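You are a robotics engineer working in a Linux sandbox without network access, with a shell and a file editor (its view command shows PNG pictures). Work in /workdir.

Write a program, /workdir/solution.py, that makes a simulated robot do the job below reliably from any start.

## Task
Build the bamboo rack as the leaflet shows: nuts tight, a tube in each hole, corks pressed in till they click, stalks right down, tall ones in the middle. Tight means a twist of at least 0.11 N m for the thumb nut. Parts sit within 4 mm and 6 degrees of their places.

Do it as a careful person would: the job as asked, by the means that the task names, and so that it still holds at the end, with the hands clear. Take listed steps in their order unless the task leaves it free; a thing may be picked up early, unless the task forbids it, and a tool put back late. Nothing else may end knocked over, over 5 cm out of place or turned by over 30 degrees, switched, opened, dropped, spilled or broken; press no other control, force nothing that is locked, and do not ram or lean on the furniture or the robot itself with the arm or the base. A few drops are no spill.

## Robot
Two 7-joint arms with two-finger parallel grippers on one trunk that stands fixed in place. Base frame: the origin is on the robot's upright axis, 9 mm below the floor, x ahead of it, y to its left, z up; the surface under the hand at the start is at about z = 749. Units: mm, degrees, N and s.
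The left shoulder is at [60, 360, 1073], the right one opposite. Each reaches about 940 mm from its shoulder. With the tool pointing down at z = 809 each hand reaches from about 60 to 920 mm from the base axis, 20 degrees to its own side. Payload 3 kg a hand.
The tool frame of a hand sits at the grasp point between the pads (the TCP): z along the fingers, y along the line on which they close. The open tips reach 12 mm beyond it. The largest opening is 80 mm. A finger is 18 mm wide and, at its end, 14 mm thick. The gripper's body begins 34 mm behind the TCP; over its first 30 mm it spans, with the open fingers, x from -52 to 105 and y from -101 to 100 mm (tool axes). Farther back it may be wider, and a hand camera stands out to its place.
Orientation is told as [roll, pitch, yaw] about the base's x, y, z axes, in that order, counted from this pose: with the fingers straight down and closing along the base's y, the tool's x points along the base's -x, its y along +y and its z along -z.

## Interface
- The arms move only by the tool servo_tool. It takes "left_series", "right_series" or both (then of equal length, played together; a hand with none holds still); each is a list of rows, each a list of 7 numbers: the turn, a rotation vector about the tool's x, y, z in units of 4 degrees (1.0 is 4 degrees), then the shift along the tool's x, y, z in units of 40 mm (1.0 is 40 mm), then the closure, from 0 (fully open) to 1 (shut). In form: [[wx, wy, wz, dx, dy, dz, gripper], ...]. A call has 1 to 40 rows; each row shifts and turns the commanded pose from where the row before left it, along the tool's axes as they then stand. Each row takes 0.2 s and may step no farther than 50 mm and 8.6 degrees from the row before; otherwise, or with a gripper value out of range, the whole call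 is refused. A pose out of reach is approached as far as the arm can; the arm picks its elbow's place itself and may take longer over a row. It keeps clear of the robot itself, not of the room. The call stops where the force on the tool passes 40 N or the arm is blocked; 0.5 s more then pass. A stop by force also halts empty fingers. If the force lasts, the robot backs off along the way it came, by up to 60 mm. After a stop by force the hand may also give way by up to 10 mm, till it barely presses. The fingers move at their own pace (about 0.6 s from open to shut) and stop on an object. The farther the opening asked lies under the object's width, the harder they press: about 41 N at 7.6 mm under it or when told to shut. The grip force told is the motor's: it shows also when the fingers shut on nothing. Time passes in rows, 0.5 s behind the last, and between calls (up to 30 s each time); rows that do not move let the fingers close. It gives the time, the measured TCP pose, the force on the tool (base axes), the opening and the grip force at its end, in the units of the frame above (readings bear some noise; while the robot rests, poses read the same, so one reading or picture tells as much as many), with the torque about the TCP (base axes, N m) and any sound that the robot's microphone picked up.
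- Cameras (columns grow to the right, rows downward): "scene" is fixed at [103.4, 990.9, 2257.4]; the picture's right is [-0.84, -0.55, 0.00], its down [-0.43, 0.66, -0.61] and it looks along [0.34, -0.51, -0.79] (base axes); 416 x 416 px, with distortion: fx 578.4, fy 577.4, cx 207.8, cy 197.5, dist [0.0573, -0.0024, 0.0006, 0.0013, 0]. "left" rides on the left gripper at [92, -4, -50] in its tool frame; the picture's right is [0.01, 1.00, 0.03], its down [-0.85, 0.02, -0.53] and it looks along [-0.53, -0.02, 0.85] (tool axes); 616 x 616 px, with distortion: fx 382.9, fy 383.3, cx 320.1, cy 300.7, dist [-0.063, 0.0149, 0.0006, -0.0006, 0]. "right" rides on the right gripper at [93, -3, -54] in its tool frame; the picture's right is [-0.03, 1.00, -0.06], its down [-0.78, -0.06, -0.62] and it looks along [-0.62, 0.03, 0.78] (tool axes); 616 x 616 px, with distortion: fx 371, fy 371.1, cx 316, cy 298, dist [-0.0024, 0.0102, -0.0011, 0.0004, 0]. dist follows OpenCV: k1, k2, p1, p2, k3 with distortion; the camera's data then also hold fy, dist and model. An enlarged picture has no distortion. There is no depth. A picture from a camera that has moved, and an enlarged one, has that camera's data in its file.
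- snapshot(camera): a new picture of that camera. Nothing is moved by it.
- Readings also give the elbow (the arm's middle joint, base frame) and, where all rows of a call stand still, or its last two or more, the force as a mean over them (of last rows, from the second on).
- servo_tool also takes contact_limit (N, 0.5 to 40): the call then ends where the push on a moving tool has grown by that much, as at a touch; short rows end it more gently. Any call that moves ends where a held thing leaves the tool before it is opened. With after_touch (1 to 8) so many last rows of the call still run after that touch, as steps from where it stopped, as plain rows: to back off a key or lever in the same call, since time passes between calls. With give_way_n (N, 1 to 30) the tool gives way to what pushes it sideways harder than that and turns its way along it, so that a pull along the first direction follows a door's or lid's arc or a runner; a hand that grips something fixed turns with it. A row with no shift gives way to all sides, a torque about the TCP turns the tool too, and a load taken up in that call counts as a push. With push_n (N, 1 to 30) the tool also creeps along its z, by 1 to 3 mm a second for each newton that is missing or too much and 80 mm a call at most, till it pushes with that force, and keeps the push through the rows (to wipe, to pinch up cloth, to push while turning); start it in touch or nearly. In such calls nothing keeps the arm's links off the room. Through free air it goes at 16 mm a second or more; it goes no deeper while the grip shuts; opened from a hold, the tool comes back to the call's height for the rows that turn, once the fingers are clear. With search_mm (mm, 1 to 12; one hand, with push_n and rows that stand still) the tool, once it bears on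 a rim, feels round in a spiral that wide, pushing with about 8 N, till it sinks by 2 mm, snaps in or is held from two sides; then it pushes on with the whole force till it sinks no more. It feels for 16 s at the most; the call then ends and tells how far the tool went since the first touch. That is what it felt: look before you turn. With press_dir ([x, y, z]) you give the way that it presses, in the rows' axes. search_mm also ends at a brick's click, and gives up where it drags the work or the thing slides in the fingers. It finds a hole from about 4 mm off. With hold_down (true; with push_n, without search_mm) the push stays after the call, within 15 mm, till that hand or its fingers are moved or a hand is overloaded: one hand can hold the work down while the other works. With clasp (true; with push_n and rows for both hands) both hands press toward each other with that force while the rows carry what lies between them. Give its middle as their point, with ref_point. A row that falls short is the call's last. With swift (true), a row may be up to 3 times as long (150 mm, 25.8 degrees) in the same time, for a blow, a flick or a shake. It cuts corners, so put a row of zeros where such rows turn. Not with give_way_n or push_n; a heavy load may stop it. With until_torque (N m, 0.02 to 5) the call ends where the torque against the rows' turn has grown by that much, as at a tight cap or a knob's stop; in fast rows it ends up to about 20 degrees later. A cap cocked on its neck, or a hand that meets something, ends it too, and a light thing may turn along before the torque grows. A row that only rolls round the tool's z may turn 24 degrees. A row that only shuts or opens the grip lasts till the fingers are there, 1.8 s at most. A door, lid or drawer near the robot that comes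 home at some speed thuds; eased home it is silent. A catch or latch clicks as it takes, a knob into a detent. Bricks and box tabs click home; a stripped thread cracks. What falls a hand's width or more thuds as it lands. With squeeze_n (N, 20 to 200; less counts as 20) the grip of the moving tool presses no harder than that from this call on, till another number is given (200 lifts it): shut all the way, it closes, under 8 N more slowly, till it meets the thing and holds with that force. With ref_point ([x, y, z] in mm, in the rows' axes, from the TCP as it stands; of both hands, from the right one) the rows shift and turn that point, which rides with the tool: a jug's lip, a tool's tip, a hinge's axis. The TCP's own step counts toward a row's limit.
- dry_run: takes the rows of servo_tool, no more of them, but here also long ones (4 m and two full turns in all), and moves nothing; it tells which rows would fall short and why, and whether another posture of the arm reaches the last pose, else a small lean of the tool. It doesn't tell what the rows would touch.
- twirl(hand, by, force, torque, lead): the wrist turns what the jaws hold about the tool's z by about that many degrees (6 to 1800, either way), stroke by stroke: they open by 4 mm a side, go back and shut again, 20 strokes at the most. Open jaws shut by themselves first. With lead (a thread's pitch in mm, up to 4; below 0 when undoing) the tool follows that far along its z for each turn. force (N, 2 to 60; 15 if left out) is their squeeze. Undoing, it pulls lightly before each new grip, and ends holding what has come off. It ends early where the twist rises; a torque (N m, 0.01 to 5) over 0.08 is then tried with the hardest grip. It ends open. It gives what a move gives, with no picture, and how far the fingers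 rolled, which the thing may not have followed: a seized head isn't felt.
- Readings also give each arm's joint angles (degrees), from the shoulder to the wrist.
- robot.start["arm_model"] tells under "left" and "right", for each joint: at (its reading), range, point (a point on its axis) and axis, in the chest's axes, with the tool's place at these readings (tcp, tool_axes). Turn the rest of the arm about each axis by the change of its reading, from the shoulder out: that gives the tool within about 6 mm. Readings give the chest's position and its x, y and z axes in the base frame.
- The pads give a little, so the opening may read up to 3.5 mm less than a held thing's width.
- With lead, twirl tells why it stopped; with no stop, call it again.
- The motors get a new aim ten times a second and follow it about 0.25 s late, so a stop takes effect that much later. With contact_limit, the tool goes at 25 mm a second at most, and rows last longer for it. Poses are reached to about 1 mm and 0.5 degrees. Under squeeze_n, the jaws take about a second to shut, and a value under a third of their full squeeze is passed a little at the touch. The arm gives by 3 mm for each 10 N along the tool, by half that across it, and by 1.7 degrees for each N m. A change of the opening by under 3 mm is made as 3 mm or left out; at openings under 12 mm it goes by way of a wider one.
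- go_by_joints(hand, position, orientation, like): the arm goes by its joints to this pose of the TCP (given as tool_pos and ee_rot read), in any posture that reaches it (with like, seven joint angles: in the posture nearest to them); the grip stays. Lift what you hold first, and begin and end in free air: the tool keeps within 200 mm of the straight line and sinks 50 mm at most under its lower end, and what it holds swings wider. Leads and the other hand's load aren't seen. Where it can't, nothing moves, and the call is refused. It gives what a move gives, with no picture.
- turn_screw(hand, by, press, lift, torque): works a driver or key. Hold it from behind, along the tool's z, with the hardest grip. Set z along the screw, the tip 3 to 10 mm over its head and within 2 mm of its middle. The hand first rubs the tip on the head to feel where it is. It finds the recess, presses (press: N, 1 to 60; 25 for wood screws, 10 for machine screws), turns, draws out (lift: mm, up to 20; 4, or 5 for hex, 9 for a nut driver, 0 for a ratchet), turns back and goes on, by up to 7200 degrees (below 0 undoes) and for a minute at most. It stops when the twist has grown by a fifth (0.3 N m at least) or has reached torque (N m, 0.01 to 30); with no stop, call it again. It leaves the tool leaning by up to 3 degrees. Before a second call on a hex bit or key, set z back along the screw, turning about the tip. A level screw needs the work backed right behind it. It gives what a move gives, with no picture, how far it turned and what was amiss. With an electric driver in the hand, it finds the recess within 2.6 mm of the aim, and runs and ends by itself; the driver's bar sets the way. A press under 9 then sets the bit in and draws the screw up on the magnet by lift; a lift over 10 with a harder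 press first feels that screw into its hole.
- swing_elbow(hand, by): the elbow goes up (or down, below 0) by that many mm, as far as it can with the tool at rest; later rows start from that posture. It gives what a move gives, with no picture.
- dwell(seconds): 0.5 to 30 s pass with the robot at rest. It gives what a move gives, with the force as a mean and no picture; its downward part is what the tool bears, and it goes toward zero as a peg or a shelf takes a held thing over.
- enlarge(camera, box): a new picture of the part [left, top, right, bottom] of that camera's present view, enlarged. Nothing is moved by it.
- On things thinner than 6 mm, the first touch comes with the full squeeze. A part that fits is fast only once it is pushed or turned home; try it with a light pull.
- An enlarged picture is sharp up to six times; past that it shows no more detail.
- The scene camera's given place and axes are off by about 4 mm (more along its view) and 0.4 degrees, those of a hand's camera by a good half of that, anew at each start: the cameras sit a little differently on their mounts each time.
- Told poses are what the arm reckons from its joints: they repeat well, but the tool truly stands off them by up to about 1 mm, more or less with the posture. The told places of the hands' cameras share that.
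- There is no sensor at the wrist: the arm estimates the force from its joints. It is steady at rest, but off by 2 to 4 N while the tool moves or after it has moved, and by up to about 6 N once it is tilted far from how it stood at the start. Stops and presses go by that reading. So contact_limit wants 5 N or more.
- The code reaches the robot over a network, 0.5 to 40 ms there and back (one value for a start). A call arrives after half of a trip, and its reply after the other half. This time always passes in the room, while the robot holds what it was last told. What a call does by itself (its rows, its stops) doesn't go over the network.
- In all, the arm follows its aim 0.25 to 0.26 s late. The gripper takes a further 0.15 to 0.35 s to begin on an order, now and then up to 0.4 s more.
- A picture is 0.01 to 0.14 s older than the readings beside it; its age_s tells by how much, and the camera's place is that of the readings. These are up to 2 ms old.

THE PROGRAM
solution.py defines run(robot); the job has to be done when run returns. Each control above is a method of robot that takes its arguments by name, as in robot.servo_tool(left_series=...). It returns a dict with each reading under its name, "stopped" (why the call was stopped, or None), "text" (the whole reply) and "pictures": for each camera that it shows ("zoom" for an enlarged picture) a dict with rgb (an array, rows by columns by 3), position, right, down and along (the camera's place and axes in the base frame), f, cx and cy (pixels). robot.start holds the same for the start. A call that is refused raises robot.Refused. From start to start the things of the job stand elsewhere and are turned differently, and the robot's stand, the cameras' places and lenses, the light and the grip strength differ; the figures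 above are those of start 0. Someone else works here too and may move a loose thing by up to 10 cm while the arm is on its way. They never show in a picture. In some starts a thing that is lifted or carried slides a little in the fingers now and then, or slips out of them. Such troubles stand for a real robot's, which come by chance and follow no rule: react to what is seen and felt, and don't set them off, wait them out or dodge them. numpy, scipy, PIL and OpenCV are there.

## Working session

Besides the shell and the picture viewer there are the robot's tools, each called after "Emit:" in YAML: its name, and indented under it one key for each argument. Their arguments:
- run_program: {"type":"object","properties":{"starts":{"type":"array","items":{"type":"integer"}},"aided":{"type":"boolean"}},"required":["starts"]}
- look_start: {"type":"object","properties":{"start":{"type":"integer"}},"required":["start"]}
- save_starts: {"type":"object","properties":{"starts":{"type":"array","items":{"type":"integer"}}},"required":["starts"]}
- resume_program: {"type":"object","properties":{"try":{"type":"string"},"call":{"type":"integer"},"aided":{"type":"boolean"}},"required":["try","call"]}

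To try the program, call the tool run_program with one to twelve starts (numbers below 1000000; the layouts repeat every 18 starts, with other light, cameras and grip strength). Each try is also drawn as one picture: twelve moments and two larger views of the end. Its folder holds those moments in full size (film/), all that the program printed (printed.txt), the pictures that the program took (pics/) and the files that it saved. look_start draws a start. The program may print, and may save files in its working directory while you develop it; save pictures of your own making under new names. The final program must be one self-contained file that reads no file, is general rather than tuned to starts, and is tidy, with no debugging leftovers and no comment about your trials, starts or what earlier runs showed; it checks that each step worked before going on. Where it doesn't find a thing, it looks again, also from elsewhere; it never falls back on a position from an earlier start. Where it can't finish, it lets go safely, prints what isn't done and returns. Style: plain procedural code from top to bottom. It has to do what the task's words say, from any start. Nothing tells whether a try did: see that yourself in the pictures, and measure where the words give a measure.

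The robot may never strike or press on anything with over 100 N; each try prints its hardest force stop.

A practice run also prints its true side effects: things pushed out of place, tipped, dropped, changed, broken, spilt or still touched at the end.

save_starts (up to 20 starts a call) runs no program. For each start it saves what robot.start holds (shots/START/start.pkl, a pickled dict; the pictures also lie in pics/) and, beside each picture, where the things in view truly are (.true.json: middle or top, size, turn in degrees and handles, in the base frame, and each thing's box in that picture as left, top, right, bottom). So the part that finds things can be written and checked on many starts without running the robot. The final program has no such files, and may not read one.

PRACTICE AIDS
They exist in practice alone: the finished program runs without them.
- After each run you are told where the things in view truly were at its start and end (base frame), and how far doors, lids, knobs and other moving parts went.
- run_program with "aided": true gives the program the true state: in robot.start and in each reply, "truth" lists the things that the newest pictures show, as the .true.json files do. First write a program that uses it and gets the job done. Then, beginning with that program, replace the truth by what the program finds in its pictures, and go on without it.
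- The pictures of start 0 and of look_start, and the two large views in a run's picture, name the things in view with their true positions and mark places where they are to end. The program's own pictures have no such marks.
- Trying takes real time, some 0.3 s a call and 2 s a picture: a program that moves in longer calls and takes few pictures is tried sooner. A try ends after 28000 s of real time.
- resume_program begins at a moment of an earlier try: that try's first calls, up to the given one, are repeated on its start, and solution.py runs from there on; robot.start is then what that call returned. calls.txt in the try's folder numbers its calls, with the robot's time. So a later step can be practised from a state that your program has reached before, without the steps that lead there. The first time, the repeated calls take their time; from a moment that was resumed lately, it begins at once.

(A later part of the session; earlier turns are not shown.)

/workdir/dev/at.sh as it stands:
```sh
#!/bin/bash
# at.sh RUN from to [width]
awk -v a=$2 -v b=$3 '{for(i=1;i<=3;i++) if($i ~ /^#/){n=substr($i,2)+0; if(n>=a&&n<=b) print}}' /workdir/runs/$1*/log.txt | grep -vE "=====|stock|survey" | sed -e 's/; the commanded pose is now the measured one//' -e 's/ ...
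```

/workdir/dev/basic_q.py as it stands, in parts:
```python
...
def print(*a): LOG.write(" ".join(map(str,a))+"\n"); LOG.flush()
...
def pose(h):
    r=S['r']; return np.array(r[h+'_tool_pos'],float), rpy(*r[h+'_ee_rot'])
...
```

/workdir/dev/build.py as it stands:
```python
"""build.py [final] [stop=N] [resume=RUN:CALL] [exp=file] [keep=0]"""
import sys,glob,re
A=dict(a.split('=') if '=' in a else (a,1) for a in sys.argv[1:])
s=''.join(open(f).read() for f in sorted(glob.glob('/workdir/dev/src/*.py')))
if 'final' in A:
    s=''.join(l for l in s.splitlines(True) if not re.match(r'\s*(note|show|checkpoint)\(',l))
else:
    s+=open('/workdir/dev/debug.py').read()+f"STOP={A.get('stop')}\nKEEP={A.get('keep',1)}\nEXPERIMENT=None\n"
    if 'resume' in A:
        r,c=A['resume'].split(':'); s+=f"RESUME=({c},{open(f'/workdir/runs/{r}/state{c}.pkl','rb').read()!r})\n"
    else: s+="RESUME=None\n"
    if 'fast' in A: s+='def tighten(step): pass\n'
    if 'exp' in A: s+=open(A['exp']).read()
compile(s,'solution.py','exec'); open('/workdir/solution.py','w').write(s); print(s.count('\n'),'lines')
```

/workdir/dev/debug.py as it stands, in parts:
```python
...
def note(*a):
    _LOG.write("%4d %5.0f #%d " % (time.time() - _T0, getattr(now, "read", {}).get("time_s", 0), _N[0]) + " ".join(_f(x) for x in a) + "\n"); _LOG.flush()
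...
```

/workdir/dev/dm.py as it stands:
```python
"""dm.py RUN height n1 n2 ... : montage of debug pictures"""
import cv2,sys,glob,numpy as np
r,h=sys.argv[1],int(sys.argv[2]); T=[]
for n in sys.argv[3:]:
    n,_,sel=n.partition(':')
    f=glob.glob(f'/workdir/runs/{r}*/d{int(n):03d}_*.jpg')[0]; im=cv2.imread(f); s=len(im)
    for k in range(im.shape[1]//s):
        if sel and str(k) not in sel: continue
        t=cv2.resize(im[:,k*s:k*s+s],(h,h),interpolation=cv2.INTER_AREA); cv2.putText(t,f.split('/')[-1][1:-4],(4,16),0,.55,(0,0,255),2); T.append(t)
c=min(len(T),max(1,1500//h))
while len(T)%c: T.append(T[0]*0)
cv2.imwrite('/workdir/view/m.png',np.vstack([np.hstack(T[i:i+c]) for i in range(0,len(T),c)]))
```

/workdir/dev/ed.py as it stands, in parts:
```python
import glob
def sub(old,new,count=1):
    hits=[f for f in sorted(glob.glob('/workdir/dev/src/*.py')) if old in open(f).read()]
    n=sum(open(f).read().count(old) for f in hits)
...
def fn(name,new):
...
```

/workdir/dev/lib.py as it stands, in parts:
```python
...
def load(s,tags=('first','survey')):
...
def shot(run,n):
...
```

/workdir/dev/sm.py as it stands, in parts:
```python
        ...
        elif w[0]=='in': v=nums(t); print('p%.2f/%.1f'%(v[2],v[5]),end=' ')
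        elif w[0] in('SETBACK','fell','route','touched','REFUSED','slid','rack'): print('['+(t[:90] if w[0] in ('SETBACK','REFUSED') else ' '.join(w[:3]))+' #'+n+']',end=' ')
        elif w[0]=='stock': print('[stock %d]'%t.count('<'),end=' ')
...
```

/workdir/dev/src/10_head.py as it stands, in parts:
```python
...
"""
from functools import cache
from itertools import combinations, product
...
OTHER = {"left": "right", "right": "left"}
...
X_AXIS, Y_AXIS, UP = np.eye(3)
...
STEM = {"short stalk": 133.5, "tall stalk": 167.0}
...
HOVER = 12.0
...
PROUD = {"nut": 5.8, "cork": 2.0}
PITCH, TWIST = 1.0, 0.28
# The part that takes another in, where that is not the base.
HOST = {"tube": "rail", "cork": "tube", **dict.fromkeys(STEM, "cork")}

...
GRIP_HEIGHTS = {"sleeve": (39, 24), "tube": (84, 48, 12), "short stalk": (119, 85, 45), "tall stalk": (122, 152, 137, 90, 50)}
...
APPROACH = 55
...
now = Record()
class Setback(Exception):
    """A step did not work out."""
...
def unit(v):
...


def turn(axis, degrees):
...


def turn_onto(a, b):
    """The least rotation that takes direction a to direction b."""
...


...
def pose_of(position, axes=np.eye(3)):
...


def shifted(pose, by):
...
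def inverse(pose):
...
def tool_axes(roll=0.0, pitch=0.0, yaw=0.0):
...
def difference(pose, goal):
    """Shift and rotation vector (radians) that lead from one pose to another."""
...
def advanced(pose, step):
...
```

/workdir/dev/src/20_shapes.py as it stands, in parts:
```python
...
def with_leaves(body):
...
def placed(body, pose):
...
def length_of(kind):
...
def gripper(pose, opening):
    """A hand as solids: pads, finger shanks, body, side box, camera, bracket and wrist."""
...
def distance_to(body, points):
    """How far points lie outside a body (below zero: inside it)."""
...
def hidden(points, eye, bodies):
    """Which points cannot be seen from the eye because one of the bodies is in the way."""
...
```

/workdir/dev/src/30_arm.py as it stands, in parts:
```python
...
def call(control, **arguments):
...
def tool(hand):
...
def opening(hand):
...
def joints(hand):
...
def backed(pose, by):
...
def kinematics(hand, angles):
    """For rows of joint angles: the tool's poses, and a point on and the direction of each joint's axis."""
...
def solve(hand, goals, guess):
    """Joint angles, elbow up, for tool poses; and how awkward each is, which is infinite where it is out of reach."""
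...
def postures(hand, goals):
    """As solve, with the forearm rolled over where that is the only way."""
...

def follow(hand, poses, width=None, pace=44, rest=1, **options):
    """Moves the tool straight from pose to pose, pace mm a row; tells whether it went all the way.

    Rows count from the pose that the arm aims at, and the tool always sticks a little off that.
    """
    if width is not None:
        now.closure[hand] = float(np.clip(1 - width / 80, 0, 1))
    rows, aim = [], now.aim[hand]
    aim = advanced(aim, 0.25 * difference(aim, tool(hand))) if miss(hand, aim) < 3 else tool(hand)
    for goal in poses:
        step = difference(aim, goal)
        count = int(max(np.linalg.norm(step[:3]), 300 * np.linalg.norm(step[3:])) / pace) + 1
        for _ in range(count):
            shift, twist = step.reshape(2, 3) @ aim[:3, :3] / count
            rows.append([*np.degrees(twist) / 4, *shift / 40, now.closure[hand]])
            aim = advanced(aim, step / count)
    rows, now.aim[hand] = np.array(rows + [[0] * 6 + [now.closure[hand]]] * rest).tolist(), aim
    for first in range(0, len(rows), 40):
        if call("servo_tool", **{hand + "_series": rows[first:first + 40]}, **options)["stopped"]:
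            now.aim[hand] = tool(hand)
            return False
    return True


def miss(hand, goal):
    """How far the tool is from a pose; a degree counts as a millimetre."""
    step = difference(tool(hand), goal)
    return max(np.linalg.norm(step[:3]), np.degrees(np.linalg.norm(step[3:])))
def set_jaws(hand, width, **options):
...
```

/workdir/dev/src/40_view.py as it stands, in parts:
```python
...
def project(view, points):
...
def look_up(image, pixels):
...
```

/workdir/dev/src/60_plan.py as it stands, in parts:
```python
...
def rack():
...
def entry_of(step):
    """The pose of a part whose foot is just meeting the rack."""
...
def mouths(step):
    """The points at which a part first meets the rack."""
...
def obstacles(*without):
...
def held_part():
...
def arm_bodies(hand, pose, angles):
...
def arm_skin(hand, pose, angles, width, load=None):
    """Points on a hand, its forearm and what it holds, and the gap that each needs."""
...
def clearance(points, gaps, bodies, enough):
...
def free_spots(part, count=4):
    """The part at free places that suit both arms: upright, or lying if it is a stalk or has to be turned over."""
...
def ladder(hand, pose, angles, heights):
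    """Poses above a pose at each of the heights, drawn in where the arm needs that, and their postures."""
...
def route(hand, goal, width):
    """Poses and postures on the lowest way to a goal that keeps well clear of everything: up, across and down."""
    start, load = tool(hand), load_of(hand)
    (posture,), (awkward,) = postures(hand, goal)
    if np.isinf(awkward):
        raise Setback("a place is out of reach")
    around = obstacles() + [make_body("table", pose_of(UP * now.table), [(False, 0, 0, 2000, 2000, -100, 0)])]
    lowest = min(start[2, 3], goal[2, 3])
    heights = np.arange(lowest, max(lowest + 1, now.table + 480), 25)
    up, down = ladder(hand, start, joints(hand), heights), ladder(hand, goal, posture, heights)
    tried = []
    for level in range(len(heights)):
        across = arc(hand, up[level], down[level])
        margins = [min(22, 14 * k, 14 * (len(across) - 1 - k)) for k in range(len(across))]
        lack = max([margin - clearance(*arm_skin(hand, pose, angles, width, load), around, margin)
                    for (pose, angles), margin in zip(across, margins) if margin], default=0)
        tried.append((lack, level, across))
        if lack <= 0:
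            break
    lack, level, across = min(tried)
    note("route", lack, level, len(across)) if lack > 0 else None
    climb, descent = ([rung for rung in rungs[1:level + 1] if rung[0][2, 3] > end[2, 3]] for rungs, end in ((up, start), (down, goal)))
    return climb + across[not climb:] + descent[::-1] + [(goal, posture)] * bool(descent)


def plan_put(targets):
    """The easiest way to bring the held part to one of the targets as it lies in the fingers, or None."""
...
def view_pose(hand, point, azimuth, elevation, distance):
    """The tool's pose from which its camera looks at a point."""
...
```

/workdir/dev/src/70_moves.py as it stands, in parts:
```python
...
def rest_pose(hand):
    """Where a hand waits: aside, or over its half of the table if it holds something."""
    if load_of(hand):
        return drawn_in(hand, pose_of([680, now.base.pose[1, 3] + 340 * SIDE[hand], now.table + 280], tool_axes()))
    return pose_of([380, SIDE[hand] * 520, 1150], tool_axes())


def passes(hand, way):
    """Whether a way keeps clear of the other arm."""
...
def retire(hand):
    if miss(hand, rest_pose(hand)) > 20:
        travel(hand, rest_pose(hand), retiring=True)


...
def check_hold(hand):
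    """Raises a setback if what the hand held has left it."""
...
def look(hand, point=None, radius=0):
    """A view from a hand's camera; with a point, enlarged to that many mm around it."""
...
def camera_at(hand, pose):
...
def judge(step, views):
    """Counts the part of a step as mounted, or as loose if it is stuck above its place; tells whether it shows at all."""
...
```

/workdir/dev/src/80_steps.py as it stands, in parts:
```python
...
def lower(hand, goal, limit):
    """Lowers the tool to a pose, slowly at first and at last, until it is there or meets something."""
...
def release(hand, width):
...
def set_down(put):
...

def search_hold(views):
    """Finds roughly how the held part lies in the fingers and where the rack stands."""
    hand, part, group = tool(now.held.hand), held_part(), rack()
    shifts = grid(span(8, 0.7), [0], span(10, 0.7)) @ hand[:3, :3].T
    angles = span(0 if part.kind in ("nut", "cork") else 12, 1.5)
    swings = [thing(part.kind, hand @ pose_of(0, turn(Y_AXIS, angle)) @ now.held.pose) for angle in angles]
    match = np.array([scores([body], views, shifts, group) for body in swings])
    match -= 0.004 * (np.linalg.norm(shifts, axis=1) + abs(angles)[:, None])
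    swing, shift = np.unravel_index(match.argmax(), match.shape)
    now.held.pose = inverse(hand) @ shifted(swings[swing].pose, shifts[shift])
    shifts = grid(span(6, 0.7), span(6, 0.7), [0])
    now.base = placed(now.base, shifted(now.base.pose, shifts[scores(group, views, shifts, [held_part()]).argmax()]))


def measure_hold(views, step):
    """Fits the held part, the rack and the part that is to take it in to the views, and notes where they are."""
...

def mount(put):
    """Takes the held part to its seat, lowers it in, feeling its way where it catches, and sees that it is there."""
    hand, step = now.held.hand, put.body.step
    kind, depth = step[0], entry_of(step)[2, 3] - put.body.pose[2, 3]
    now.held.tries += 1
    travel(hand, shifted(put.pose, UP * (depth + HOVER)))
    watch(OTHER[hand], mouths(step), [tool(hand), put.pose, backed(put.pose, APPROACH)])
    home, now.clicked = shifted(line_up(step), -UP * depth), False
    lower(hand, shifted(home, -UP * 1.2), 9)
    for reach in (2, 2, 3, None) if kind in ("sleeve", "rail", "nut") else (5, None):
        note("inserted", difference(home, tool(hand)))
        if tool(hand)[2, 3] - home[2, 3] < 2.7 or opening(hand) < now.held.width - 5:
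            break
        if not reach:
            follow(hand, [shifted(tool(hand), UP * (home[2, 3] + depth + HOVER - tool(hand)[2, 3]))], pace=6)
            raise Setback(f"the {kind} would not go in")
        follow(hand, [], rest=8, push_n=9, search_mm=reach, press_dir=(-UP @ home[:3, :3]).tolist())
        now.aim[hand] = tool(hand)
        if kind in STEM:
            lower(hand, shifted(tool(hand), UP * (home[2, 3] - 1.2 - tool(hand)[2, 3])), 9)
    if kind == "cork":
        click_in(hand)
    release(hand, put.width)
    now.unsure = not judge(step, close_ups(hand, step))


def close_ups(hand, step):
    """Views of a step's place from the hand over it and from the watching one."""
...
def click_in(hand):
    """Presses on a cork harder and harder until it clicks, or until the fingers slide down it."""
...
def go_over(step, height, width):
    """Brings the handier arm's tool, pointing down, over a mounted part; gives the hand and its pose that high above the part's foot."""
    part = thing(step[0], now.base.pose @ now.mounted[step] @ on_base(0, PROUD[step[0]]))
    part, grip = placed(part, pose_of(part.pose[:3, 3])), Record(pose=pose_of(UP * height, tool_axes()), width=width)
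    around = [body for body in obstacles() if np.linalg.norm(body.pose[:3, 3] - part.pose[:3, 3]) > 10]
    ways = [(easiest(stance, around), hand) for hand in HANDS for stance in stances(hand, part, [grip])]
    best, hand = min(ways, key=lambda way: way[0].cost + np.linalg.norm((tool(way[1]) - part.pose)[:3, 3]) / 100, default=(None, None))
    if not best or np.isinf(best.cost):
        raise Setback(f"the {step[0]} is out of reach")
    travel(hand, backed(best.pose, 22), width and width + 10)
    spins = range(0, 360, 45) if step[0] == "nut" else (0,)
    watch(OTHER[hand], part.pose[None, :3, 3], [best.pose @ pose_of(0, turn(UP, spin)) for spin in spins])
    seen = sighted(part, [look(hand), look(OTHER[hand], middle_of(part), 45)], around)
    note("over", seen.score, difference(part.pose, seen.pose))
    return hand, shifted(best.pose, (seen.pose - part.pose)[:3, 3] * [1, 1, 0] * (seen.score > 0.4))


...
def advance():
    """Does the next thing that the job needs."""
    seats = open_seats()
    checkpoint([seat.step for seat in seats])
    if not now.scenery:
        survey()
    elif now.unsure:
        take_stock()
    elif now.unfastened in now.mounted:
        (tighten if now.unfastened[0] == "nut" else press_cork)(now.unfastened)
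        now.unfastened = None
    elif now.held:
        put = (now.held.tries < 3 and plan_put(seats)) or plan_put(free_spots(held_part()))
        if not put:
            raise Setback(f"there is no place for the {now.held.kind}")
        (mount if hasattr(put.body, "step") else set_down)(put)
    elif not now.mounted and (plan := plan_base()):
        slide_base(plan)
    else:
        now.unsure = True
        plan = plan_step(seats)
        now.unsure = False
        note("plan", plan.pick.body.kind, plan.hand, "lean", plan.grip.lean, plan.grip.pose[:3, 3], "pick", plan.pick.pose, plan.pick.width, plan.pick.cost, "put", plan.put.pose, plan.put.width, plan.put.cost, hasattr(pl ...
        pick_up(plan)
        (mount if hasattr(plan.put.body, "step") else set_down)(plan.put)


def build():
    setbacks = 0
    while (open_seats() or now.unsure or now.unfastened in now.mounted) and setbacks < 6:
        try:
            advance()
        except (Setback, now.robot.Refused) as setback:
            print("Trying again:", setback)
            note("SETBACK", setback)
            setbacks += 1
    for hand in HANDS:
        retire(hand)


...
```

```bash
cd /workdir; grep "#302" runs/021_start21/log.txt | cut -c90-500; dev/at.sh 021_start24 136 143; python3 dev/dm.py 021_start24 480 22 24:1 58 60; cp view/m.png view/a.png;  python3 dev/dm.py 021_start21 480 $(grep -E " pic " runs/021_start21/log.txt | grep -E "#(36[6-9]|379|39[01]) " | awk '{print $5":1"}'); python3 -c "
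import cv2,numpy as np
a,b=cv2.imread('view/a.png'),cv2.imread('view/m.png'); b=np.pad(b,((0,0),(0,a.shape[1]-b.shape[1]),(0,0))); cv2.imwrite('view/m.png',np.vstack([a,b]))"; cd dev; python3 - <<'EOF'
from lib import *
V,B=shot('021_start21',52); print(joints('left'),postures('left',tool('left')), np.array(now.arms['left']['range']).T)
EOF
```

```text
1 -1.3 4.2] w24.6 left hand out of reach, approached as far as the arm can: row 2 (row 2: joint 1, 2 at its end (1 is at the shoulder); short by 4.0 mm and 0.0 degrees)
#136 measured 0.51 [0.22 -0.34 -0.31 0.12 0.26 -0.01] rack 0.83 [0.01 -0.22 0.4 0.01] host 0.83 
#136 pic 21 align
#136 error [0.07 0.75 -6.38 0.52 -0.4 0]
#137  r 2 [] -> [594.3 -156.2 842.1] e[-0.4 -0 -0.6] F[1.1 0.9 0.7] w19.4 
#138  r 10 [[CL 9]] -> [594.5 -156.1 836.4] e[-0.2 0.1 7.4] F[1.2 0.4 0.2] w19.4 st 6: CONTACT
#138 inserted [-0.18 0.06 6.18 -0 -0 0]
#139  r 8 [[push_n 9] [search_mm 2] [press_dir [0.03 0 1]]] -> [592.2 -157.8 830.7] e[-2.3 -1.7 -5.7] F[-0.4 -0.4 7.4] w18.6 the right : [-2.1, -1.5, 0.0]
#139 inserted [-2.48 -1.64 0.48 -0 -0 -0.02]
#140  r 2 [] -> [592.1 -157.8 830.6] e[-0.1 0 -0.1] F[-0.1 0.1 1.5] w34.6 
#141  r 4 [] -> [588.8 -158.3 883.3] e[-1.5 -0.2 -2.3] F[1.1 -0.1 0.2] w34.6 
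#143 in place [nut 112.5 77.5] 0.65 [-2.91 -1.67 5.54 -0.27 0.66 0]
#143 pic 22 check
#143 plan tube left lean 0 [0 0 90] pick <[793.9 271.7 828.4] z[-0.01 0 -1] x170> 41.8 8.16 put <[654.9 27.8 833.7] z[0 0 -1] x110> 41.8 7.91 True
[ 163.7  -82.9 -112.8   76.4   21.8   23.4   73.8] (array([[16.79, 58.01,  8.39, 71.35, 92.57, 52.16, 52.16]]), array([0.])) [[-164.  -99. -164.    6. -164.  -33. -209.]
 [ 164.   99.  164.  174.  164.  179.  119.]]
```

View /workdir/view/m.png

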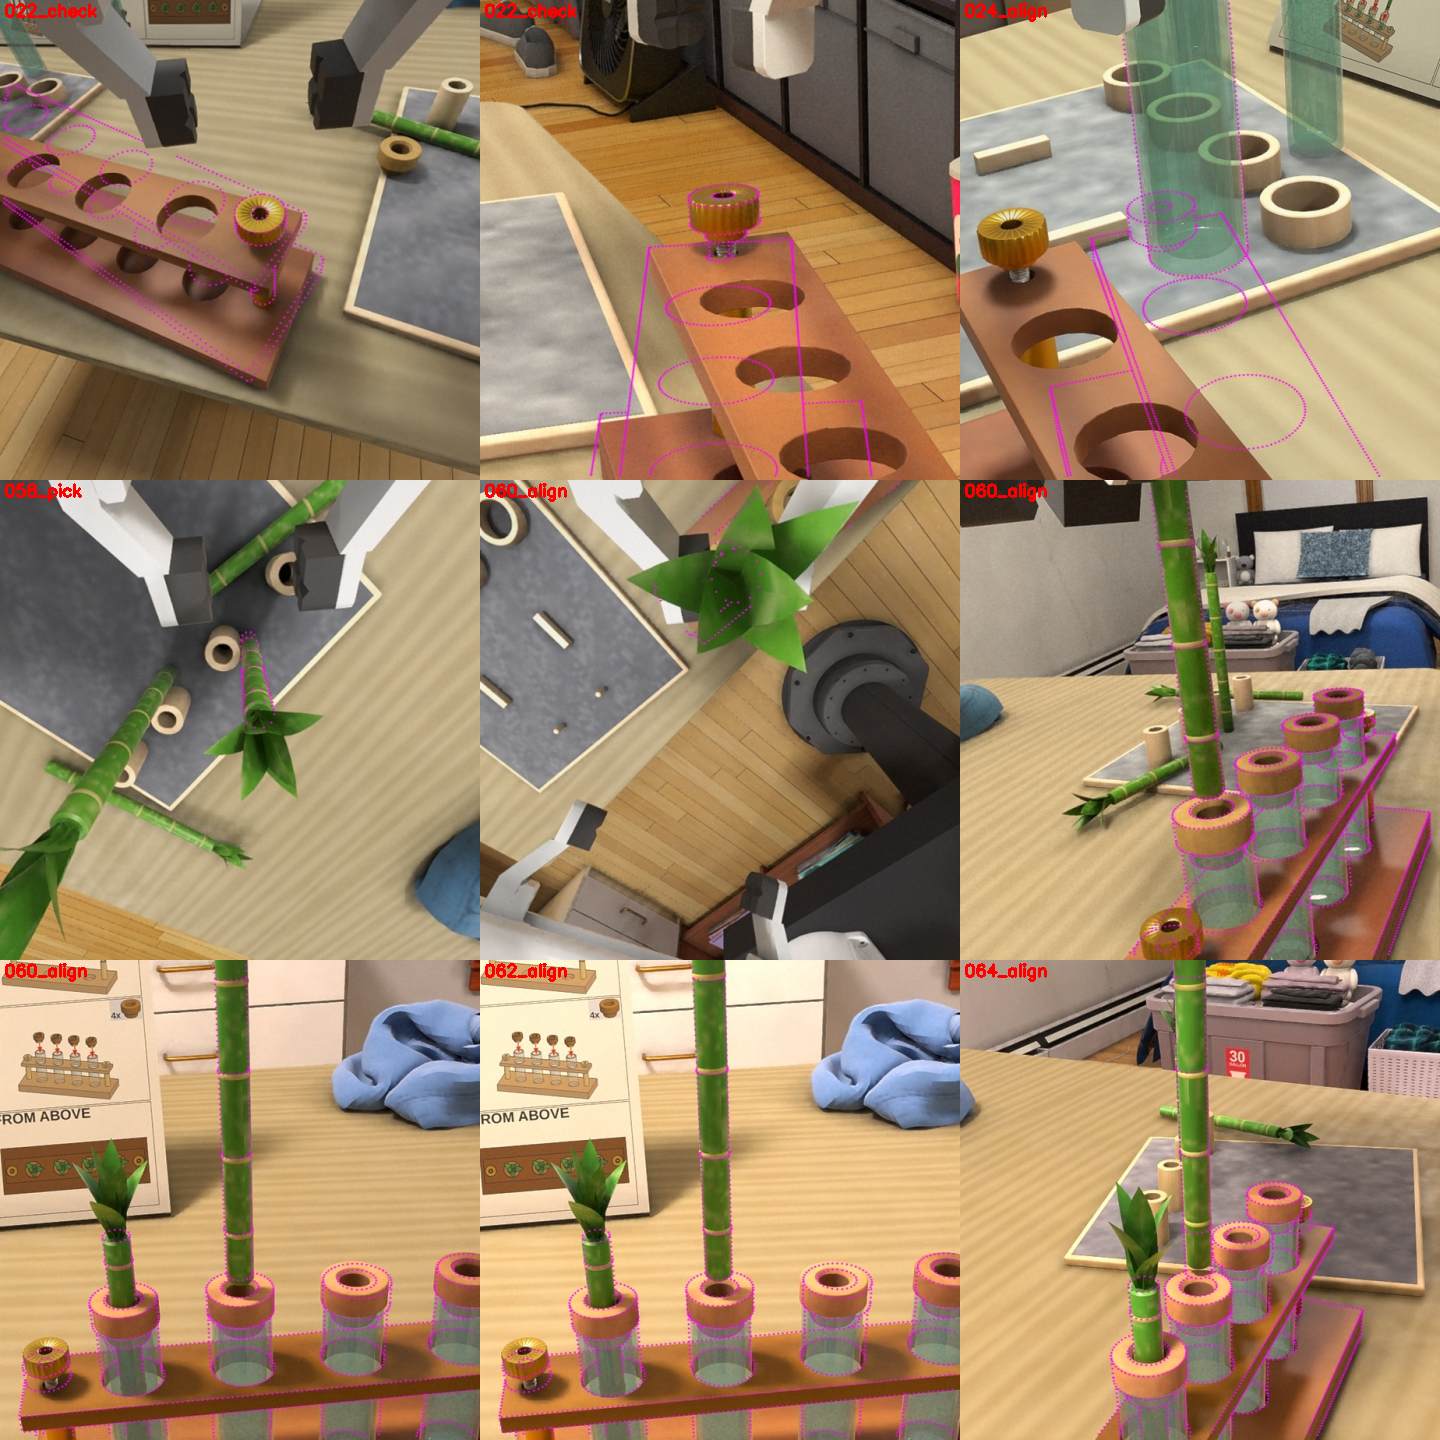

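```bash
cd /workdir/dev; python3 - <<'EOF'
from lib import *
for run,h in (('021_start21','left'),('021_start24','right')):
    last=None; print(run,h)
    for f in sorted(glob.glob(f'/workdir/runs/{run}/d*.pkl')):
        d=pickle.load(open(f,'rb')); vars(now).update(d['state']); j=joints(h)
        if last is None or abs(j-last).max()>15:
            a,c=postures(h,tool(h)); e=kinematics(h,np.array([j,a[0]]))[1][:,3]
            print(f[-7:-4],tool(h)[:3,3].astype(int),j.astype(int),a[0].astype(int),int(np.linalg.norm(e[0]-e[1]))); last=j
EOF
```

```text
021_start21 left
001 [ 727  445 1046] [-15  23   8  90  -1  66 -91] [ -7  23   0  90   2  66 -93] 12
002 [615  28 828] [ 13  37  19 104 -17  40 -81] [ 30  35   0 104   0  39 -92] 51
003 [851 216 843] [ 22  59 -16  65   5  45  42] [ 12  57  -1  65 -11  46  49] 31
004 [610 142 888] [ 23  18  -1 129   0  17   1] [ 21  18   0 128  -1  17   2] 3
007 [811 320 849] [  2  50   4  76 -22  51 -90] [  7  50  -2  76 -16  50 -93] 14
008 [633 -71 888] [34 50  0 66  8 75 31] [34 50  0 66  8 75 31] 1
010 [684 382 827] [ -6  33   4 110  -4  36 -87] [ -2  32   0 110   0  36 -90] 12
011 [621  35 855] [ 19  33  10 104  -9  42 -47] [ 30  33   0 104   0  41 -53] 27
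014 [609 363 972] [   8   13  -21  119   48   67 -129] [ -12   12    1  119   43   64 -127] 24
021 [754 498 894] [ 19  46 -39  86  33  58 -19] [-11  38   0  88   0  52  -1] 97
022 [613 109 919] [ 54  24 -31 113  17  46 -26] [ 24  20   0 114   0  45 -15] 59
025 [779 233 886] [ 33  49 -32  78  27  60 -13] [10 44  0 79  0 56  0] 75
026 [618  60 919] [ 55  28 -29 107  18  49 -23] [ 28  24   0 107   0  47 -11] 60
029 [817 370 894] [ 22  55 -36  69  33  65   4] [-1 48  0 70  0 60 18] 75
030 [623  12 919] [ 56  32 -28 100  19  52 -20] [ 31  29   0 100   0  50  -8] 62
033 [831 424 885] [ 13  59 -32  60  30  67 -16] [-4 54  0 61  0 64 -5] 57
034 [630 -35 919] [ 56  38 -27  90  19  56 -16] [34 34  0 91  0 53 -5] 60
038 [ 563  285 1033] [ 83 -38 -78 136 -16  42 -59] [  2  -6   0 135  36  48 -97] 203
046 [732 201 992] [ 143  -65 -109   71  -20   84  -97] [   1   41    2   70   33   88 -123] 149
049 [519 151 991] [ 95 -26 -73 152  21   4 -65] [  25   -7   -1  146   74   22 -102] 139
052 [773 -60 888] [ 163  -82 -112   76   21   23   73] [16 58  8 71 92 52 52] 151
053 [ 727  445 1051] [  25   28  -40   89   21   69 -104] [ -7  23   0  89   2  67 -93] 67
054 [772 -59 887] [ 27  57  -7  72 103  58  53] [16 57  8 71 92 51 52] 32
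055 [616 111 992] [ 16  48 -14  71  59 120  42] [  4  47   3  72  50 114  45] 33
057 [657 147 892] [ 10  68 -12  50  60 123  41] [  1  67   4  51  46 117  44] 22
059 [ 431   61 1042] [ 24 -18  16 149 -26  30  62] [ 39 -17   2 148 -34  32  68] 26
063 [ 526  220 1043] [ 46 -18 -33 146  19  30 -62] [ 15 -15  -1 145  35  35 -73] 54
021_start24 right
001 [ 379 -520 1149] [-25 -36  -1 141   0  75 -25] [-26 -36   0 141   0  75 -26] 5
004 [579 -99 999] [ 12   3  13 132  36  24 -64] [ 25   3   0 132  37  24 -65] 4
007 [599  94 830] [41 44 -1 88  1 46  9] [40 44  0 88  0 46  9] 3
008 [ 590 -154  878] [ 26  19  -5 123   3  37  -1] [ 21  19   0 123   0  36   0] 10
012 [ 767 -174  998] [  11   56   -8   42   28   99 -128] [   7   55    1   42   20   98 -126] 9
015 [ 593 -348  807] [ 35  29 -31 128  30  29 -20] [  1  24   0 130   0  25   1] 86
016 [668  63 850] [ 50  52 -21  75  20  56  -5] [34 49  0 76  0 54  4] 50
019 [ 623 -277  807] [ 43  34 -33 120  34  34   5] [  8  28   0 122   0  28  28] 98
020 [ 593 -156  850] [ 50  26 -29 122  22  36 -14] [ 20  23   0 122   0  33   0] 68
024 [ 565 -136  986] [ 12   0  10 137  42  24 -72] [ 23   0   0 137  42  24 -72] 0
025 [ 733 -485 1030] [ -9  26  -1  87   2  66 -97] [-11  26   0  87   2  65 -97] 2
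026 [ 569 -146  987] [  1   2  18 133  40  34 -87] [ 19   2   0 133  41  35 -88] 3
033 [ 512 -232  987] [  8 -11   5 150  46  29 -84] [ 15 -11  -1 150  44  28 -83] 7
037 [ 726 -336 1029] [ -11   34    9   76   18   86 -126] [  -5   33    1   75   22   87 -128] 13
039 [ 656 -337  815] [  9  31  -7 116   7  32  -3] [  2  30   0 116   0  32   1] 20
040 [612  35 876] [30 36  6 96 -4 47 -1] [35 35  0 96  0 47 -4] 14
043 [ 688 -312  814] [  8  35  -4 108   4  36   0] [  4  35   0 108   0  35   3] 13
044 [608 -16 877] [ 25  31   7 105  -5  44  -4] [ 31  30   0 105   0  44  -7] 17
050 [ 747 -462  815] [ -6  44  -1  91   1  44 -39] [ -8  44   0  91   0  44 -38] 5
051 [ 597 -117  876] [ 17  22   7 118  -4  38 -12] [ 24  22   0 118   0  38 -15] 14
058 [ 776 -274  889] [ 26  40 -13  97 -77  46 -52] [ 19  39  -5  97 -81  50 -52] 18
059 [617  33 993] [15 48  9 67 44 97 55] [18 47  3 66 48 99 54] 9
```

```bash
cd /workdir
cd dev; python3 - <<'EOF'
from ed import *
fn('follow','''
def follow(hand, poses, width=None, pace=44, rest=1, **options):
    """Moves the tool straight from pose to pose, pace mm a row; tells whether it went all the way.

    Rows count from the pose that the arm aims at. The tool always sticks a little off that,
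    so its readings correct the reckoned aim only in part.
    """
    if width is not None:
        now.closure[hand] = float(np.clip(1 - width / 80, 0, 1))
    rows, start = [], tool(hand)
    aim = now.aim[hand] if miss(hand, now.aim[hand]) < 3 else start
    for goal in poses:
        step = difference(aim, goal)
        count = int(max(np.linalg.norm(step[:3]), 300 * np.linalg.norm(step[3:])) / pace) + 1
        for _ in range(count):
            shift, twist = step.reshape(2, 3) @ aim[:3, :3] / count
            rows.append([*np.degrees(twist) / 4, *shift / 40, now.closure[hand]])
            aim = advanced(aim, step / count)
    rows, now.aim[hand] = np.array(rows + [[0] * 6 + [now.closure[hand]]] * rest).tolist(), aim
    for first in range(0, len(rows), 40):
        if call("servo_tool", **{hand + "_series": rows[first:first + 40]}, **options)["stopped"]:
            now.aim[hand] = tool(hand)
            return False
    trust = min(0.25 + miss(hand, start) / 500, 0.8) if miss(hand, aim) < 3 else 1
    now.aim[hand] = advanced(aim, trust * difference(aim, tool(hand)))
    return True
''')
sub('''    """Poses and postures on the lowest way to a goal that keeps well clear of everything: up, across and down."""''',
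'''    """Poses and postures on the lowest way to a goal that keeps well clear of everything: up and across, then down."""''')
sub('''    return climb + across[not climb:] + descent[::-1] + [(goal, posture)] * bool(descent)''',
'''    return climb + across[1:], descent[-2::-1] + [(goal, posture)]''')
fn('travel','''
def straighten(hand, pose, posture):
    """Puts an arm that has drifted out of its posture back into it, high over a pose."""
    height = np.array([now.table + 380])
    follow(hand, [ladder(hand, tool(hand), joints(hand), height)[0][0]])
    high, posture = ladder(hand, pose, posture, height)[0]
    orientation = Rotation.from_matrix(high[:3, :3] @ tool_axes()).as_euler("xyz", degrees=True).tolist()
    with suppress(now.robot.Refused):
        call("go_by_joints", hand=hand, position=high[:3, 3].tolist(), orientation=orientation, like=posture.tolist())
    now.aim[hand] = tool(hand)


def travel(hand, goal, width=None, make_room=True):
    """Takes a hand through free air to a pose; the other arm makes room first."""
    over, down = route(hand, goal, max(opening(hand), width or 0))
    if make_room and not passes(hand, over + down):
        travel(OTHER[hand], rest_pose(OTHER[hand]), make_room=False)
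    follow(hand, [pose for pose, _ in over], rest=0)
    check_hold(hand)
    if miss(hand, over[-1][0]) > 15 or abs(joints(hand) - over[-1][1]).max() > 45:
        note("drifted", miss(hand, over[-1][0]), joints(hand), over[-1][1])
        straighten(hand, *over[-1])
        down = sum(route(hand, goal, max(opening(hand), width or 0)), [])
    if width is not None and width < opening(hand) - 3 and len(down) < 6:
        set_jaws(hand, width)
    follow(hand, [pose for pose, _ in down], width)
    check_hold(hand)
    if miss(hand, goal) > 5:
        raise Setback("the arm fell short")
''')
sub('''    if width is not None and width < opening(hand) - 3 and len(down) < 6:
        set_jaws(hand, width)
    follow(hand, [pose for pose, _ in down], width)''','''    follow(hand, [pose for pose, _ in down], width, rest=max(1, 4 - len(down)))''')
sub('travel(hand, rest_pose(hand), retiring=True)','travel(hand, rest_pose(hand))')
sub('now.table + 280], tool_axes()))','now.table + 370], tool_axes()))')
sub('from functools import cache','from contextlib import suppress\nfrom functools import cache')
fn('watch','''
def watch(hand, spots, work, eye):
    """Puts a hand where its camera sees some spots from another side than an eye does.

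    The other hand is to work there in the given poses.
    """
    other, point = OTHER[hand], spots.mean(0)
    worker = [body for pose, angles in zip(work, solve(other, np.array(work), joints(other))[0])
              for body in arm_bodies(other, pose, angles)]
    marks = np.vstack([spots - 10 * UP, spots + 8 * UP])
    opaque = [body for body in obstacles() if body.kind in (*STEM, "cork") and distance_to(body, spots).min() > 5]
    poses = [tool(hand)] + [view_pose(hand, point, *place) for place in product(range(0, 360, 15), (20, 32), (340, 420, 520))]
    angles, costs = postures(hand, poses)
    for k in np.flatnonzero(np.isfinite(costs)):
        lens = camera_at(hand, poses[k])
        toward = point - lens.pose[:3, 3]
        unseen = abs(project(lens, marks) / lens.size - 0.5).max(1) > 0.42
        unseen |= hidden(marks, lens.pose[:3, 3], opaque + [worker[0], gripper(poses[k], 80)])
        costs[k] += (24 * unseen.mean() + 10 * (unit(toward * [1, 1, 0]) @ unit(point - eye)) ** 2
                     + np.linalg.norm(toward) / 150 + (k > 0) * (1.5 + abs(angles[k] - joints(hand)).max() / 100))
    for k in np.argsort(costs)[:np.isfinite(costs).sum()]:
        skin = arm_skin(hand, poses[k], angles[k], 80)
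        if clearance(*skin, obstacles(), 30) >= 30 and clearance(*skin, worker, 55) >= 55:
            if k == 0 or passes(hand, sum(route(hand, poses[k], 80), [])):
                note("watch", hand, k, costs[k], poses[k])
                return travel(hand, poses[k], 80) if k else None
    retire(hand)
''')
sub('''for spin in spins])
''','''for spin in spins], camera_at(hand, tool(hand)).pose[:3, 3])
''')
fn('line_up','''
def side_views(step, work):
    """Views of the held part over its seat. The free hand looks from two sides if the holding one cannot see the seat."""
    hand, spots, length = now.held.hand, mouths(step), length_of(step[0])
    views = [look(hand)]
    in_the_way = views[0].hands + [with_leaves(held_part())] * (step[0] != "tube")
    shown = look_up(views[0].free, project(views[0], spots)) * ~hidden(spots, views[0].pose[:3, 3], in_the_way)
    for _ in range(1 if shown.all() and now.held.tries == 1 else 2):
        watch(OTHER[hand], spots, [tool(hand), *work], views[-1].pose[:3, 3])
        views += [look(OTHER[hand], spot + UP * length / 8, 42 + length / 6) for spot in spots]
    return views


def line_up(step, work):
    """Brings the held part upright and exactly over its seat; gives the tool's pose at which its foot meets the rack."""
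    hand, kind = now.held.hand, step[0]
    for _ in range(3):
        views = side_views(step, work)
        search_hold(views)
        clear = measure_hold(views, step) > 0.27
        part, entry = held_part().pose, entry_of(step)
        if kind == "rail":
            entry = entry @ pose_of(0, turn(UP, 0 if entry[:3, 0] @ part[:3, 0] > 0 else 180))
        else:
            entry[:3, :3] = turn_onto(part[:3, 2], UP) @ part[:3, :3]
        error, goal = difference(part, entry), entry @ inverse(now.held.pose)
        note("error", error * [1, 1, 1, 57, 57, 57])
        near = clear and np.hypot(*error[:2]) < 5 and np.degrees(np.linalg.norm(error[3:])) < 2.5
        follow(hand, [shifted(goal, UP * HOVER / (1 + near))], pace=10)
        check_hold(hand)
        if near:
            return goal
    raise Setback(f"the {kind} would not line up")


def wiggle(hand, reach):
    """Presses a part that has caught on a rim lightly down and circles it, wider and wider, to let it slip in."""
    start = tool(hand)
    spiral = [reach * min(1, angle / 720) * turn(UP, angle)[:, 0] for angle in range(0, 1000, 45)]
    follow(hand, [shifted(start, aside - 1.7 * UP) for aside in (*spiral, 0)], pace=10, rest=0)
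''')
fn('mount','''
def mount(put):
    """Takes the held part to its seat, lowers it in, wiggling it where it catches, and sees that it is there."""
    hand, step = now.held.hand, put.body.step
    kind, depth = step[0], entry_of(step)[2, 3] - put.body.pose[2, 3]
    now.held.tries += 1
    travel(hand, shifted(put.pose, UP * (depth + HOVER)))
    home, now.clicked = shifted(line_up(step, [put.pose, backed(put.pose, APPROACH)]), -UP * depth), False
    for reach in (*WIGGLES.get(kind, (1.2, 2.0)), None):
        lower(hand, shifted(home, -UP * 1.2), 9)
        short = tool(hand)[2, 3] - home[2, 3]
        note("inserted", difference(home, tool(hand)))
        if short < 2.7 or opening(hand) < now.held.width - 5 or (kind in GRIP_HEIGHTS and short < 20 and not reach):
            break
        if not reach or (kind in STEM and short > depth - 6):
            follow(hand, [shifted(home, UP * (depth + HOVER))], pace=6)
            raise Setback(f"the {kind} would not go in")
        wiggle(hand, reach)
    if kind == "cork":
        click_in(hand)
    release(hand, put.width)
    now.unsure = not judge(step, close_ups(hand, step))
''')
sub('''PITCH, TWIST = 1.0, 0.28
''','''PITCH, TWIST = 1.0, 0.28
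WIGGLES = {"cork": (3.0, 4.5), "rail": (1.2, 1.5, 2.0)}
''')
sub('''        put = (now.held.tries < 3 and plan_put(seats)) or plan_put(free_spots(held_part()))
        if not put:
            raise Setback(f"there is no place for the {now.held.kind}")
        (mount if hasattr(put.body, "step") else set_down)(put)
''','''        put = now.held.tries < 4 and plan_put(seats)
        mount(put) if put else put_aside()
''')
sub('''def search_hold(views):''','''def put_aside():
    """Sets the held part down at a free place, as gently as the way it lies in the fingers allows."""
    spots = free_spots(held_part())
    for drop in (0, 4, 8, 16, 32):
        if put := plan_put([placed(spot, shifted(spot.pose, UP * drop)) for spot in spots]):
            now.unsure |= drop > 0
            return set_down(put)
    raise Setback(f"there is no place for the {now.held.kind}")


def search_hold(views):''')
sub('and setbacks < 6:','and setbacks < 10:')
EOF
sed -i "s/'fell','route'/'drifted','route'/" sm.py; python3 build.py fast
```

```text
1872 lines
```

Emit:
run_program:
  starts: [24,29]

```text
start 24: the program ran to its end; ended at 1030 s after 523 calls; force stops 0; side effects: none; picture: runs/022_start24/film.png
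truly, at the start (base frame, mm): rack base middle [717.0, -61.0, 778.0], turned 21.0 degrees; brass sleeve middle [600.0, 94.0, 756.0], turned 40.0 degrees; brass sleeve middle [586.0, 225.0, 764.0], turned 32.0 degrees; tube rail middle [701.0, 250.0, 754.0], turned -96.0 degrees; glass tube middle [868.0, 381.0, 781.0], turned -170.0 degrees; glass tube middle [794.0, 271.0, 789.0], turned -88.0 degrees; glass tube middle [832.0, 210.0, 789.0], turned 162.0 degrees; glass tube middle [877.0, 99.0, 781.0], turned -38.0 degrees; short bamboo stalk middle [791.0, -225.0, 746.0], turned 160.0 degrees; tall bamboo stalk middle [772.0, -367.0, 847.0], turned 121.0 degrees; tall bamboo stalk middle [832.0, -501.0, 742.0], turned 94.0 degrees; short bamboo stalk middle [809.0, -313.0, 830.0], turned 71.0 degrees; thumb nut middle [623.0, -277.0, 746.0], turned -119.0 degrees; thumb nut middle [593.0, -348.0, 746.0], turned 128.0 degrees; cork middle [739.0, -227.0, 750.0], turned 42.0 degrees; cork middle [688.0, -312.0, 750.0], turned 155.0 degrees
truly, at the end (base frame, mm): rack base middle [628.0, -45.0, 778.0], turned 71.0 degrees; brass sleeve middle [667.0, 65.0, 778.0], turned 37.0 degrees; brass sleeve middle [590.0, -154.0, 778.0], turned 97.0 degrees; tube rail middle [629.0, -45.0, 807.0], turned -109.0 degrees; glass tube middle [621.0, -69.0, 793.0], turned 119.0 degrees; glass tube middle [655.0, 29.0, 793.0], turned -138.0 degrees; glass tube middle [638.0, -20.0, 793.0], turned 112.0 degrees; glass tube middle [604.0, -118.0, 793.0], turned -15.0 degrees; short bamboo stalk middle [604.0, -118.0, 839.0], turned -142.0 degrees; tall bamboo stalk middle [639.0, -20.0, 856.0], turned 171.0 degrees; tall bamboo stalk middle [622.0, -69.0, 856.0], turned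 88.0 degrees; short bamboo stalk middle [654.0, 29.0, 839.0], turned -109.0 degrees; thumb nut middle [590.0, -155.0, 824.0], turned -80.0 degrees; thumb nut middle [667.0, 65.0, 824.0], turned 167.0 degrees; cork middle [621.0, -69.0, 844.0], turned 54.0 degrees; cork middle [638.0, -20.0, 846.0], turned -168.0 degrees
Trying again: the sleeve slipped out
Trying again: the cork would not go in
Trying again: the cork would not go in

start 29: the program ran to its end; ended at 1001 s after 524 calls; force stops 0; side effects: none; picture: runs/022_start29/film.png
truly, at the start (base frame, mm): rack base middle [770.0, 42.0, 785.0], turned 33.0 degrees; brass sleeve middle [589.0, 306.0, 763.0], turned -115.0 degrees; brass sleeve middle [819.0, 257.0, 771.0], turned 164.0 degrees; tube rail middle [725.0, 304.0, 761.0], turned 104.0 degrees; glass tube middle [821.0, 439.0, 796.0], turned 68.0 degrees; glass tube middle [855.0, 353.0, 796.0], turned -62.0 degrees; glass tube middle [886.0, 290.0, 796.0], turned 59.0 degrees; glass tube middle [894.0, 228.0, 796.0], turned -176.0 degrees; short bamboo stalk middle [835.0, -145.0, 755.0], turned -55.0 degrees; tall bamboo stalk middle [848.0, -234.0, 853.0], turned 34.0 degrees; tall bamboo stalk middle [864.0, -400.0, 754.0], turned 26.0 degrees; short bamboo stalk middle [868.0, -287.0, 836.0], turned -95.0 degrees; thumb nut middle [684.0, -180.0, 753.0], turned -104.0 degrees; thumb nut middle [672.0, -258.0, 753.0], turned -57.0 degrees; cork middle [728.0, -133.0, 757.0], turned -63.0 degrees; cork middle [711.0, -271.0, 757.0], turned 26.0 degrees
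truly, at the end (base frame, mm): rack base middle [666.0, 38.0, 785.0], turned -56.0 degrees; brass sleeve middle [601.0, 134.0, 785.0], turned -128.0 degrees; brass sleeve middle [730.0, -58.0, 785.0], turned 130.0 degrees; tube rail middle [666.0, 38.0, 814.0], turned 124.0 degrees; glass tube middle [624.0, 103.0, 800.0], turned 31.0 degrees; glass tube middle [652.0, 60.0, 800.0], turned -93.0 degrees; glass tube middle [682.0, 17.0, 800.0], turned 40.0 degrees; glass tube middle [710.0, -26.0, 800.0], turned 166.0 degrees; short bamboo stalk middle [711.0, -26.0, 845.0], turned -138.0 degrees; tall bamboo stalk middle [652.0, 60.0, 862.0], turned 84.0 degrees; tall bamboo stalk middle [682.0, 16.0, 862.0], turned -72.0 degrees; short bamboo stalk middle [624.0, 104.0, 845.0], turned -165.0 degrees; thumb nut middle [730.0, -58.0, 830.0], turned -103.0 degrees; thumb nut middle [602.0, 134.0, 830.0], turned -27.0 degrees; cork middle [710.0, -26.0, 851.0], turned -130.0 degrees; cork middle [624.0, 103.0, 851.0], turned 99.0 degrees
Trying again: the cork would not go in
Trying again: the tall stalk slipped out
```

```bash
cd /workdir; python3 dev/sm.py 022
```

```text
== 022_start24 [survey 29] s0.92 [slid 0.92 [2.65 #56] 
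#56 sleeve L l0 h43 s0.88 [: the held thing left the tool; the commanded pose is now the measured #63] [SETBACK the sleeve slipped out #63] [rack 0.88 <[628.1 #103] p0.09/-1.3 p0.05/-1.9 [stock 17] 
#103 sleeve L l0 h43 s0.85 m0.86/0.87/0.87 i0.7 p0.85/0.1 
#122 sleeve L l90 h40 s0.81 m0.47/0.81/0.81 i0.8 p0.82/0.4 
#144 rail L l0 h7 s0.93 m0.71/0.68/0.75 i0.3 p0.82/0.1 
#168 nut R l0 h14 s0.78 m0.57/0.67/0.73 i0.2 p0.71/5.5 
#189 nut R l0 h14 s0.83 m0.56/0.75/0.82 i5.9 i0.2 p0.57/5.2 
#208 tube L l0 h90 s0.69 m0.59/0.68/0.73 i-0.4 p0.77/-1.3 
#229 tube L l0 h90 s0.64 m0.58/0.68/0.75 i-0.8 p0.77/-1.4 
#250 tube L l-15 h89 s0.65 m0.58/0.60/0.73 i-0.3 p0.67/-1.0 
#271 tube L l30 h89 s0.76 m0.58/0.54/0.59 i-1.2 p0.62/-0.8 
#292 cork R l0 h21 [drifted 2.01 [27.4 #293] s0.91 m0.52/0.54/0.51 i-0.1 <snap #313> p0.79/0.3 
#317 cork R l0 h21 s0.92 m0.43/0.53/0.44 i4.2 i-0.3 <snap #334> <pop #335> p0.80/1.6 
#338 cork R l0 h21 s0.88 m0.46/0.53/0.44 i-0.2 <snap #352> p0.82/-0.0 
#356 cork R l0 h21 s0.92 m0.40/0.54/0.45 i4.8 i4.5 i3.7 [SETBACK the cork would not go in #374] m0.27/0.50/0.33(slid [0.24, 0.49, -1.38, -0.27, -2.81, -0.04]) m0.29/0.54/0.37 i4.0 i4.1 i4.1 [SETBACK the cork would not go in #396] m0.46/0.48/0.37 i4.1 i3.7 i0.4 <snap #413> p0.59/-0.5 
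#417 short stalk R l60 h124 s0.71 m0.71/0.54/0.78 i1.6 p0.57/-1.9 
#437 tall stalk R l90 h157 s0.69 m0.56/0.48/0.54 i0.2 p0.63/-1.8 
#457 short stalk R l-75 h123 s0.77 m0.48/0.51/0.66 i-0.1 p0.36/-0.9 
#479 tall stalk R l-110 h125 RELAY [drifted 1.05 [16.2 #480] s0.79 
#495 tall stalk L l90 h126 s0.73 m0.52/0.55/0.60 i-0.1 p0.59/-0.8 
END real 1307 sim 1030

== 022_start29 [survey 29] s0.90 [slid 0.86 [-0.24 #57] 
#57 sleeve L l0 h43 s0.88 m0.88/0.86/0.86 i0.7 p0.89/0.3 
#78 sleeve L l-15 h43 s0.85 m0.87/0.90/0.91 i0.6 p0.88/-0.1 
#99 rail L l0 h7 s0.95 m0.89/0.74/0.77 i5.2 i0.7 p0.90/0.5 
#125 nut R l0 h14 s0.70 m0.63/0.66/0.74 i0.3 p0.67/5.9 
#146 nut R l0 h14 s0.78 m0.63/0.79/0.74 i-0.2 p0.73/6.1 
#163 tube L l0 h89 s0.76 [drifted 1.05 [22.2 #171] m0.71/0.76/0.85 i-1.3 p0.70/-1.1 
#186 tube L l0 h89 s0.76 m0.68/0.71/0.80 i-1.1 p0.67/-1.2 
#203 tube L l-15 h89 s0.70 m0.63/0.68/0.73 i0.2 p0.65/-0.8 
#224 tube L l-15 h89 s0.58 m0.68/0.61/0.77 i0.1 p0.64/-1.0 
#245 cork R l0 h21 [drifted 2.37 [22.2 #246] s0.90 m0.61/0.65/0.70 i4.5 i3.7 i2.9 [SETBACK the cork would not go in #269] m0.65/0.54/0.73(slid [-1.18, 0.41, -0.46, -1.03, -4.62, 0.0]) m0.55/0.54/0.63 i4.4 i4.3 <snap #288> i-9.5 p0.78/0.6 
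#292 cork R l0 h21 s0.89 m0.58/0.55/0.51 i1.5 <snap #309> p0.82/0.3 
#313 cork R l0 h21 s0.88 m0.44/0.54/0.58 i4.3 i0.2 <snap #330> p0.80/0.0 
#334 cork R l0 h21 s0.88 m0.54/0.51/0.51 i4.5 i3.5 i0.7 p0.70/1.2 <snap #367> 
#368 short stalk R l75 h122 s0.64 m0.70/0.60/0.77 i1.2 p0.68/-1.2 
#393 tall stalk R l60 h157 s0.65 m0.68/0.53/0.71 i0.3 p0.60/-1.4 
#414 tall stalk R l90 h155 s0.78 <thud #422> [): the held thing left the tool; the commanded pose is now the measure #422] [SETBACK the tall stalk slipped out #422] [rack 0.71 <[665.5 #462] p-0.04/104.2 p0.07/-3.1 [stock 2] 
#462 short stalk R l75 h122 s0.79 m0.69/0.32/0.74 i1.2 p0.62/-1.5 
#484 tall stalk R l110 h123 RELAY s0.77 
#498 tall stalk L l90 h124 s0.78 m0.72/0.50/0.68 i-0.9 p0.60/-1.7 
END real 1260 sim 1001
```

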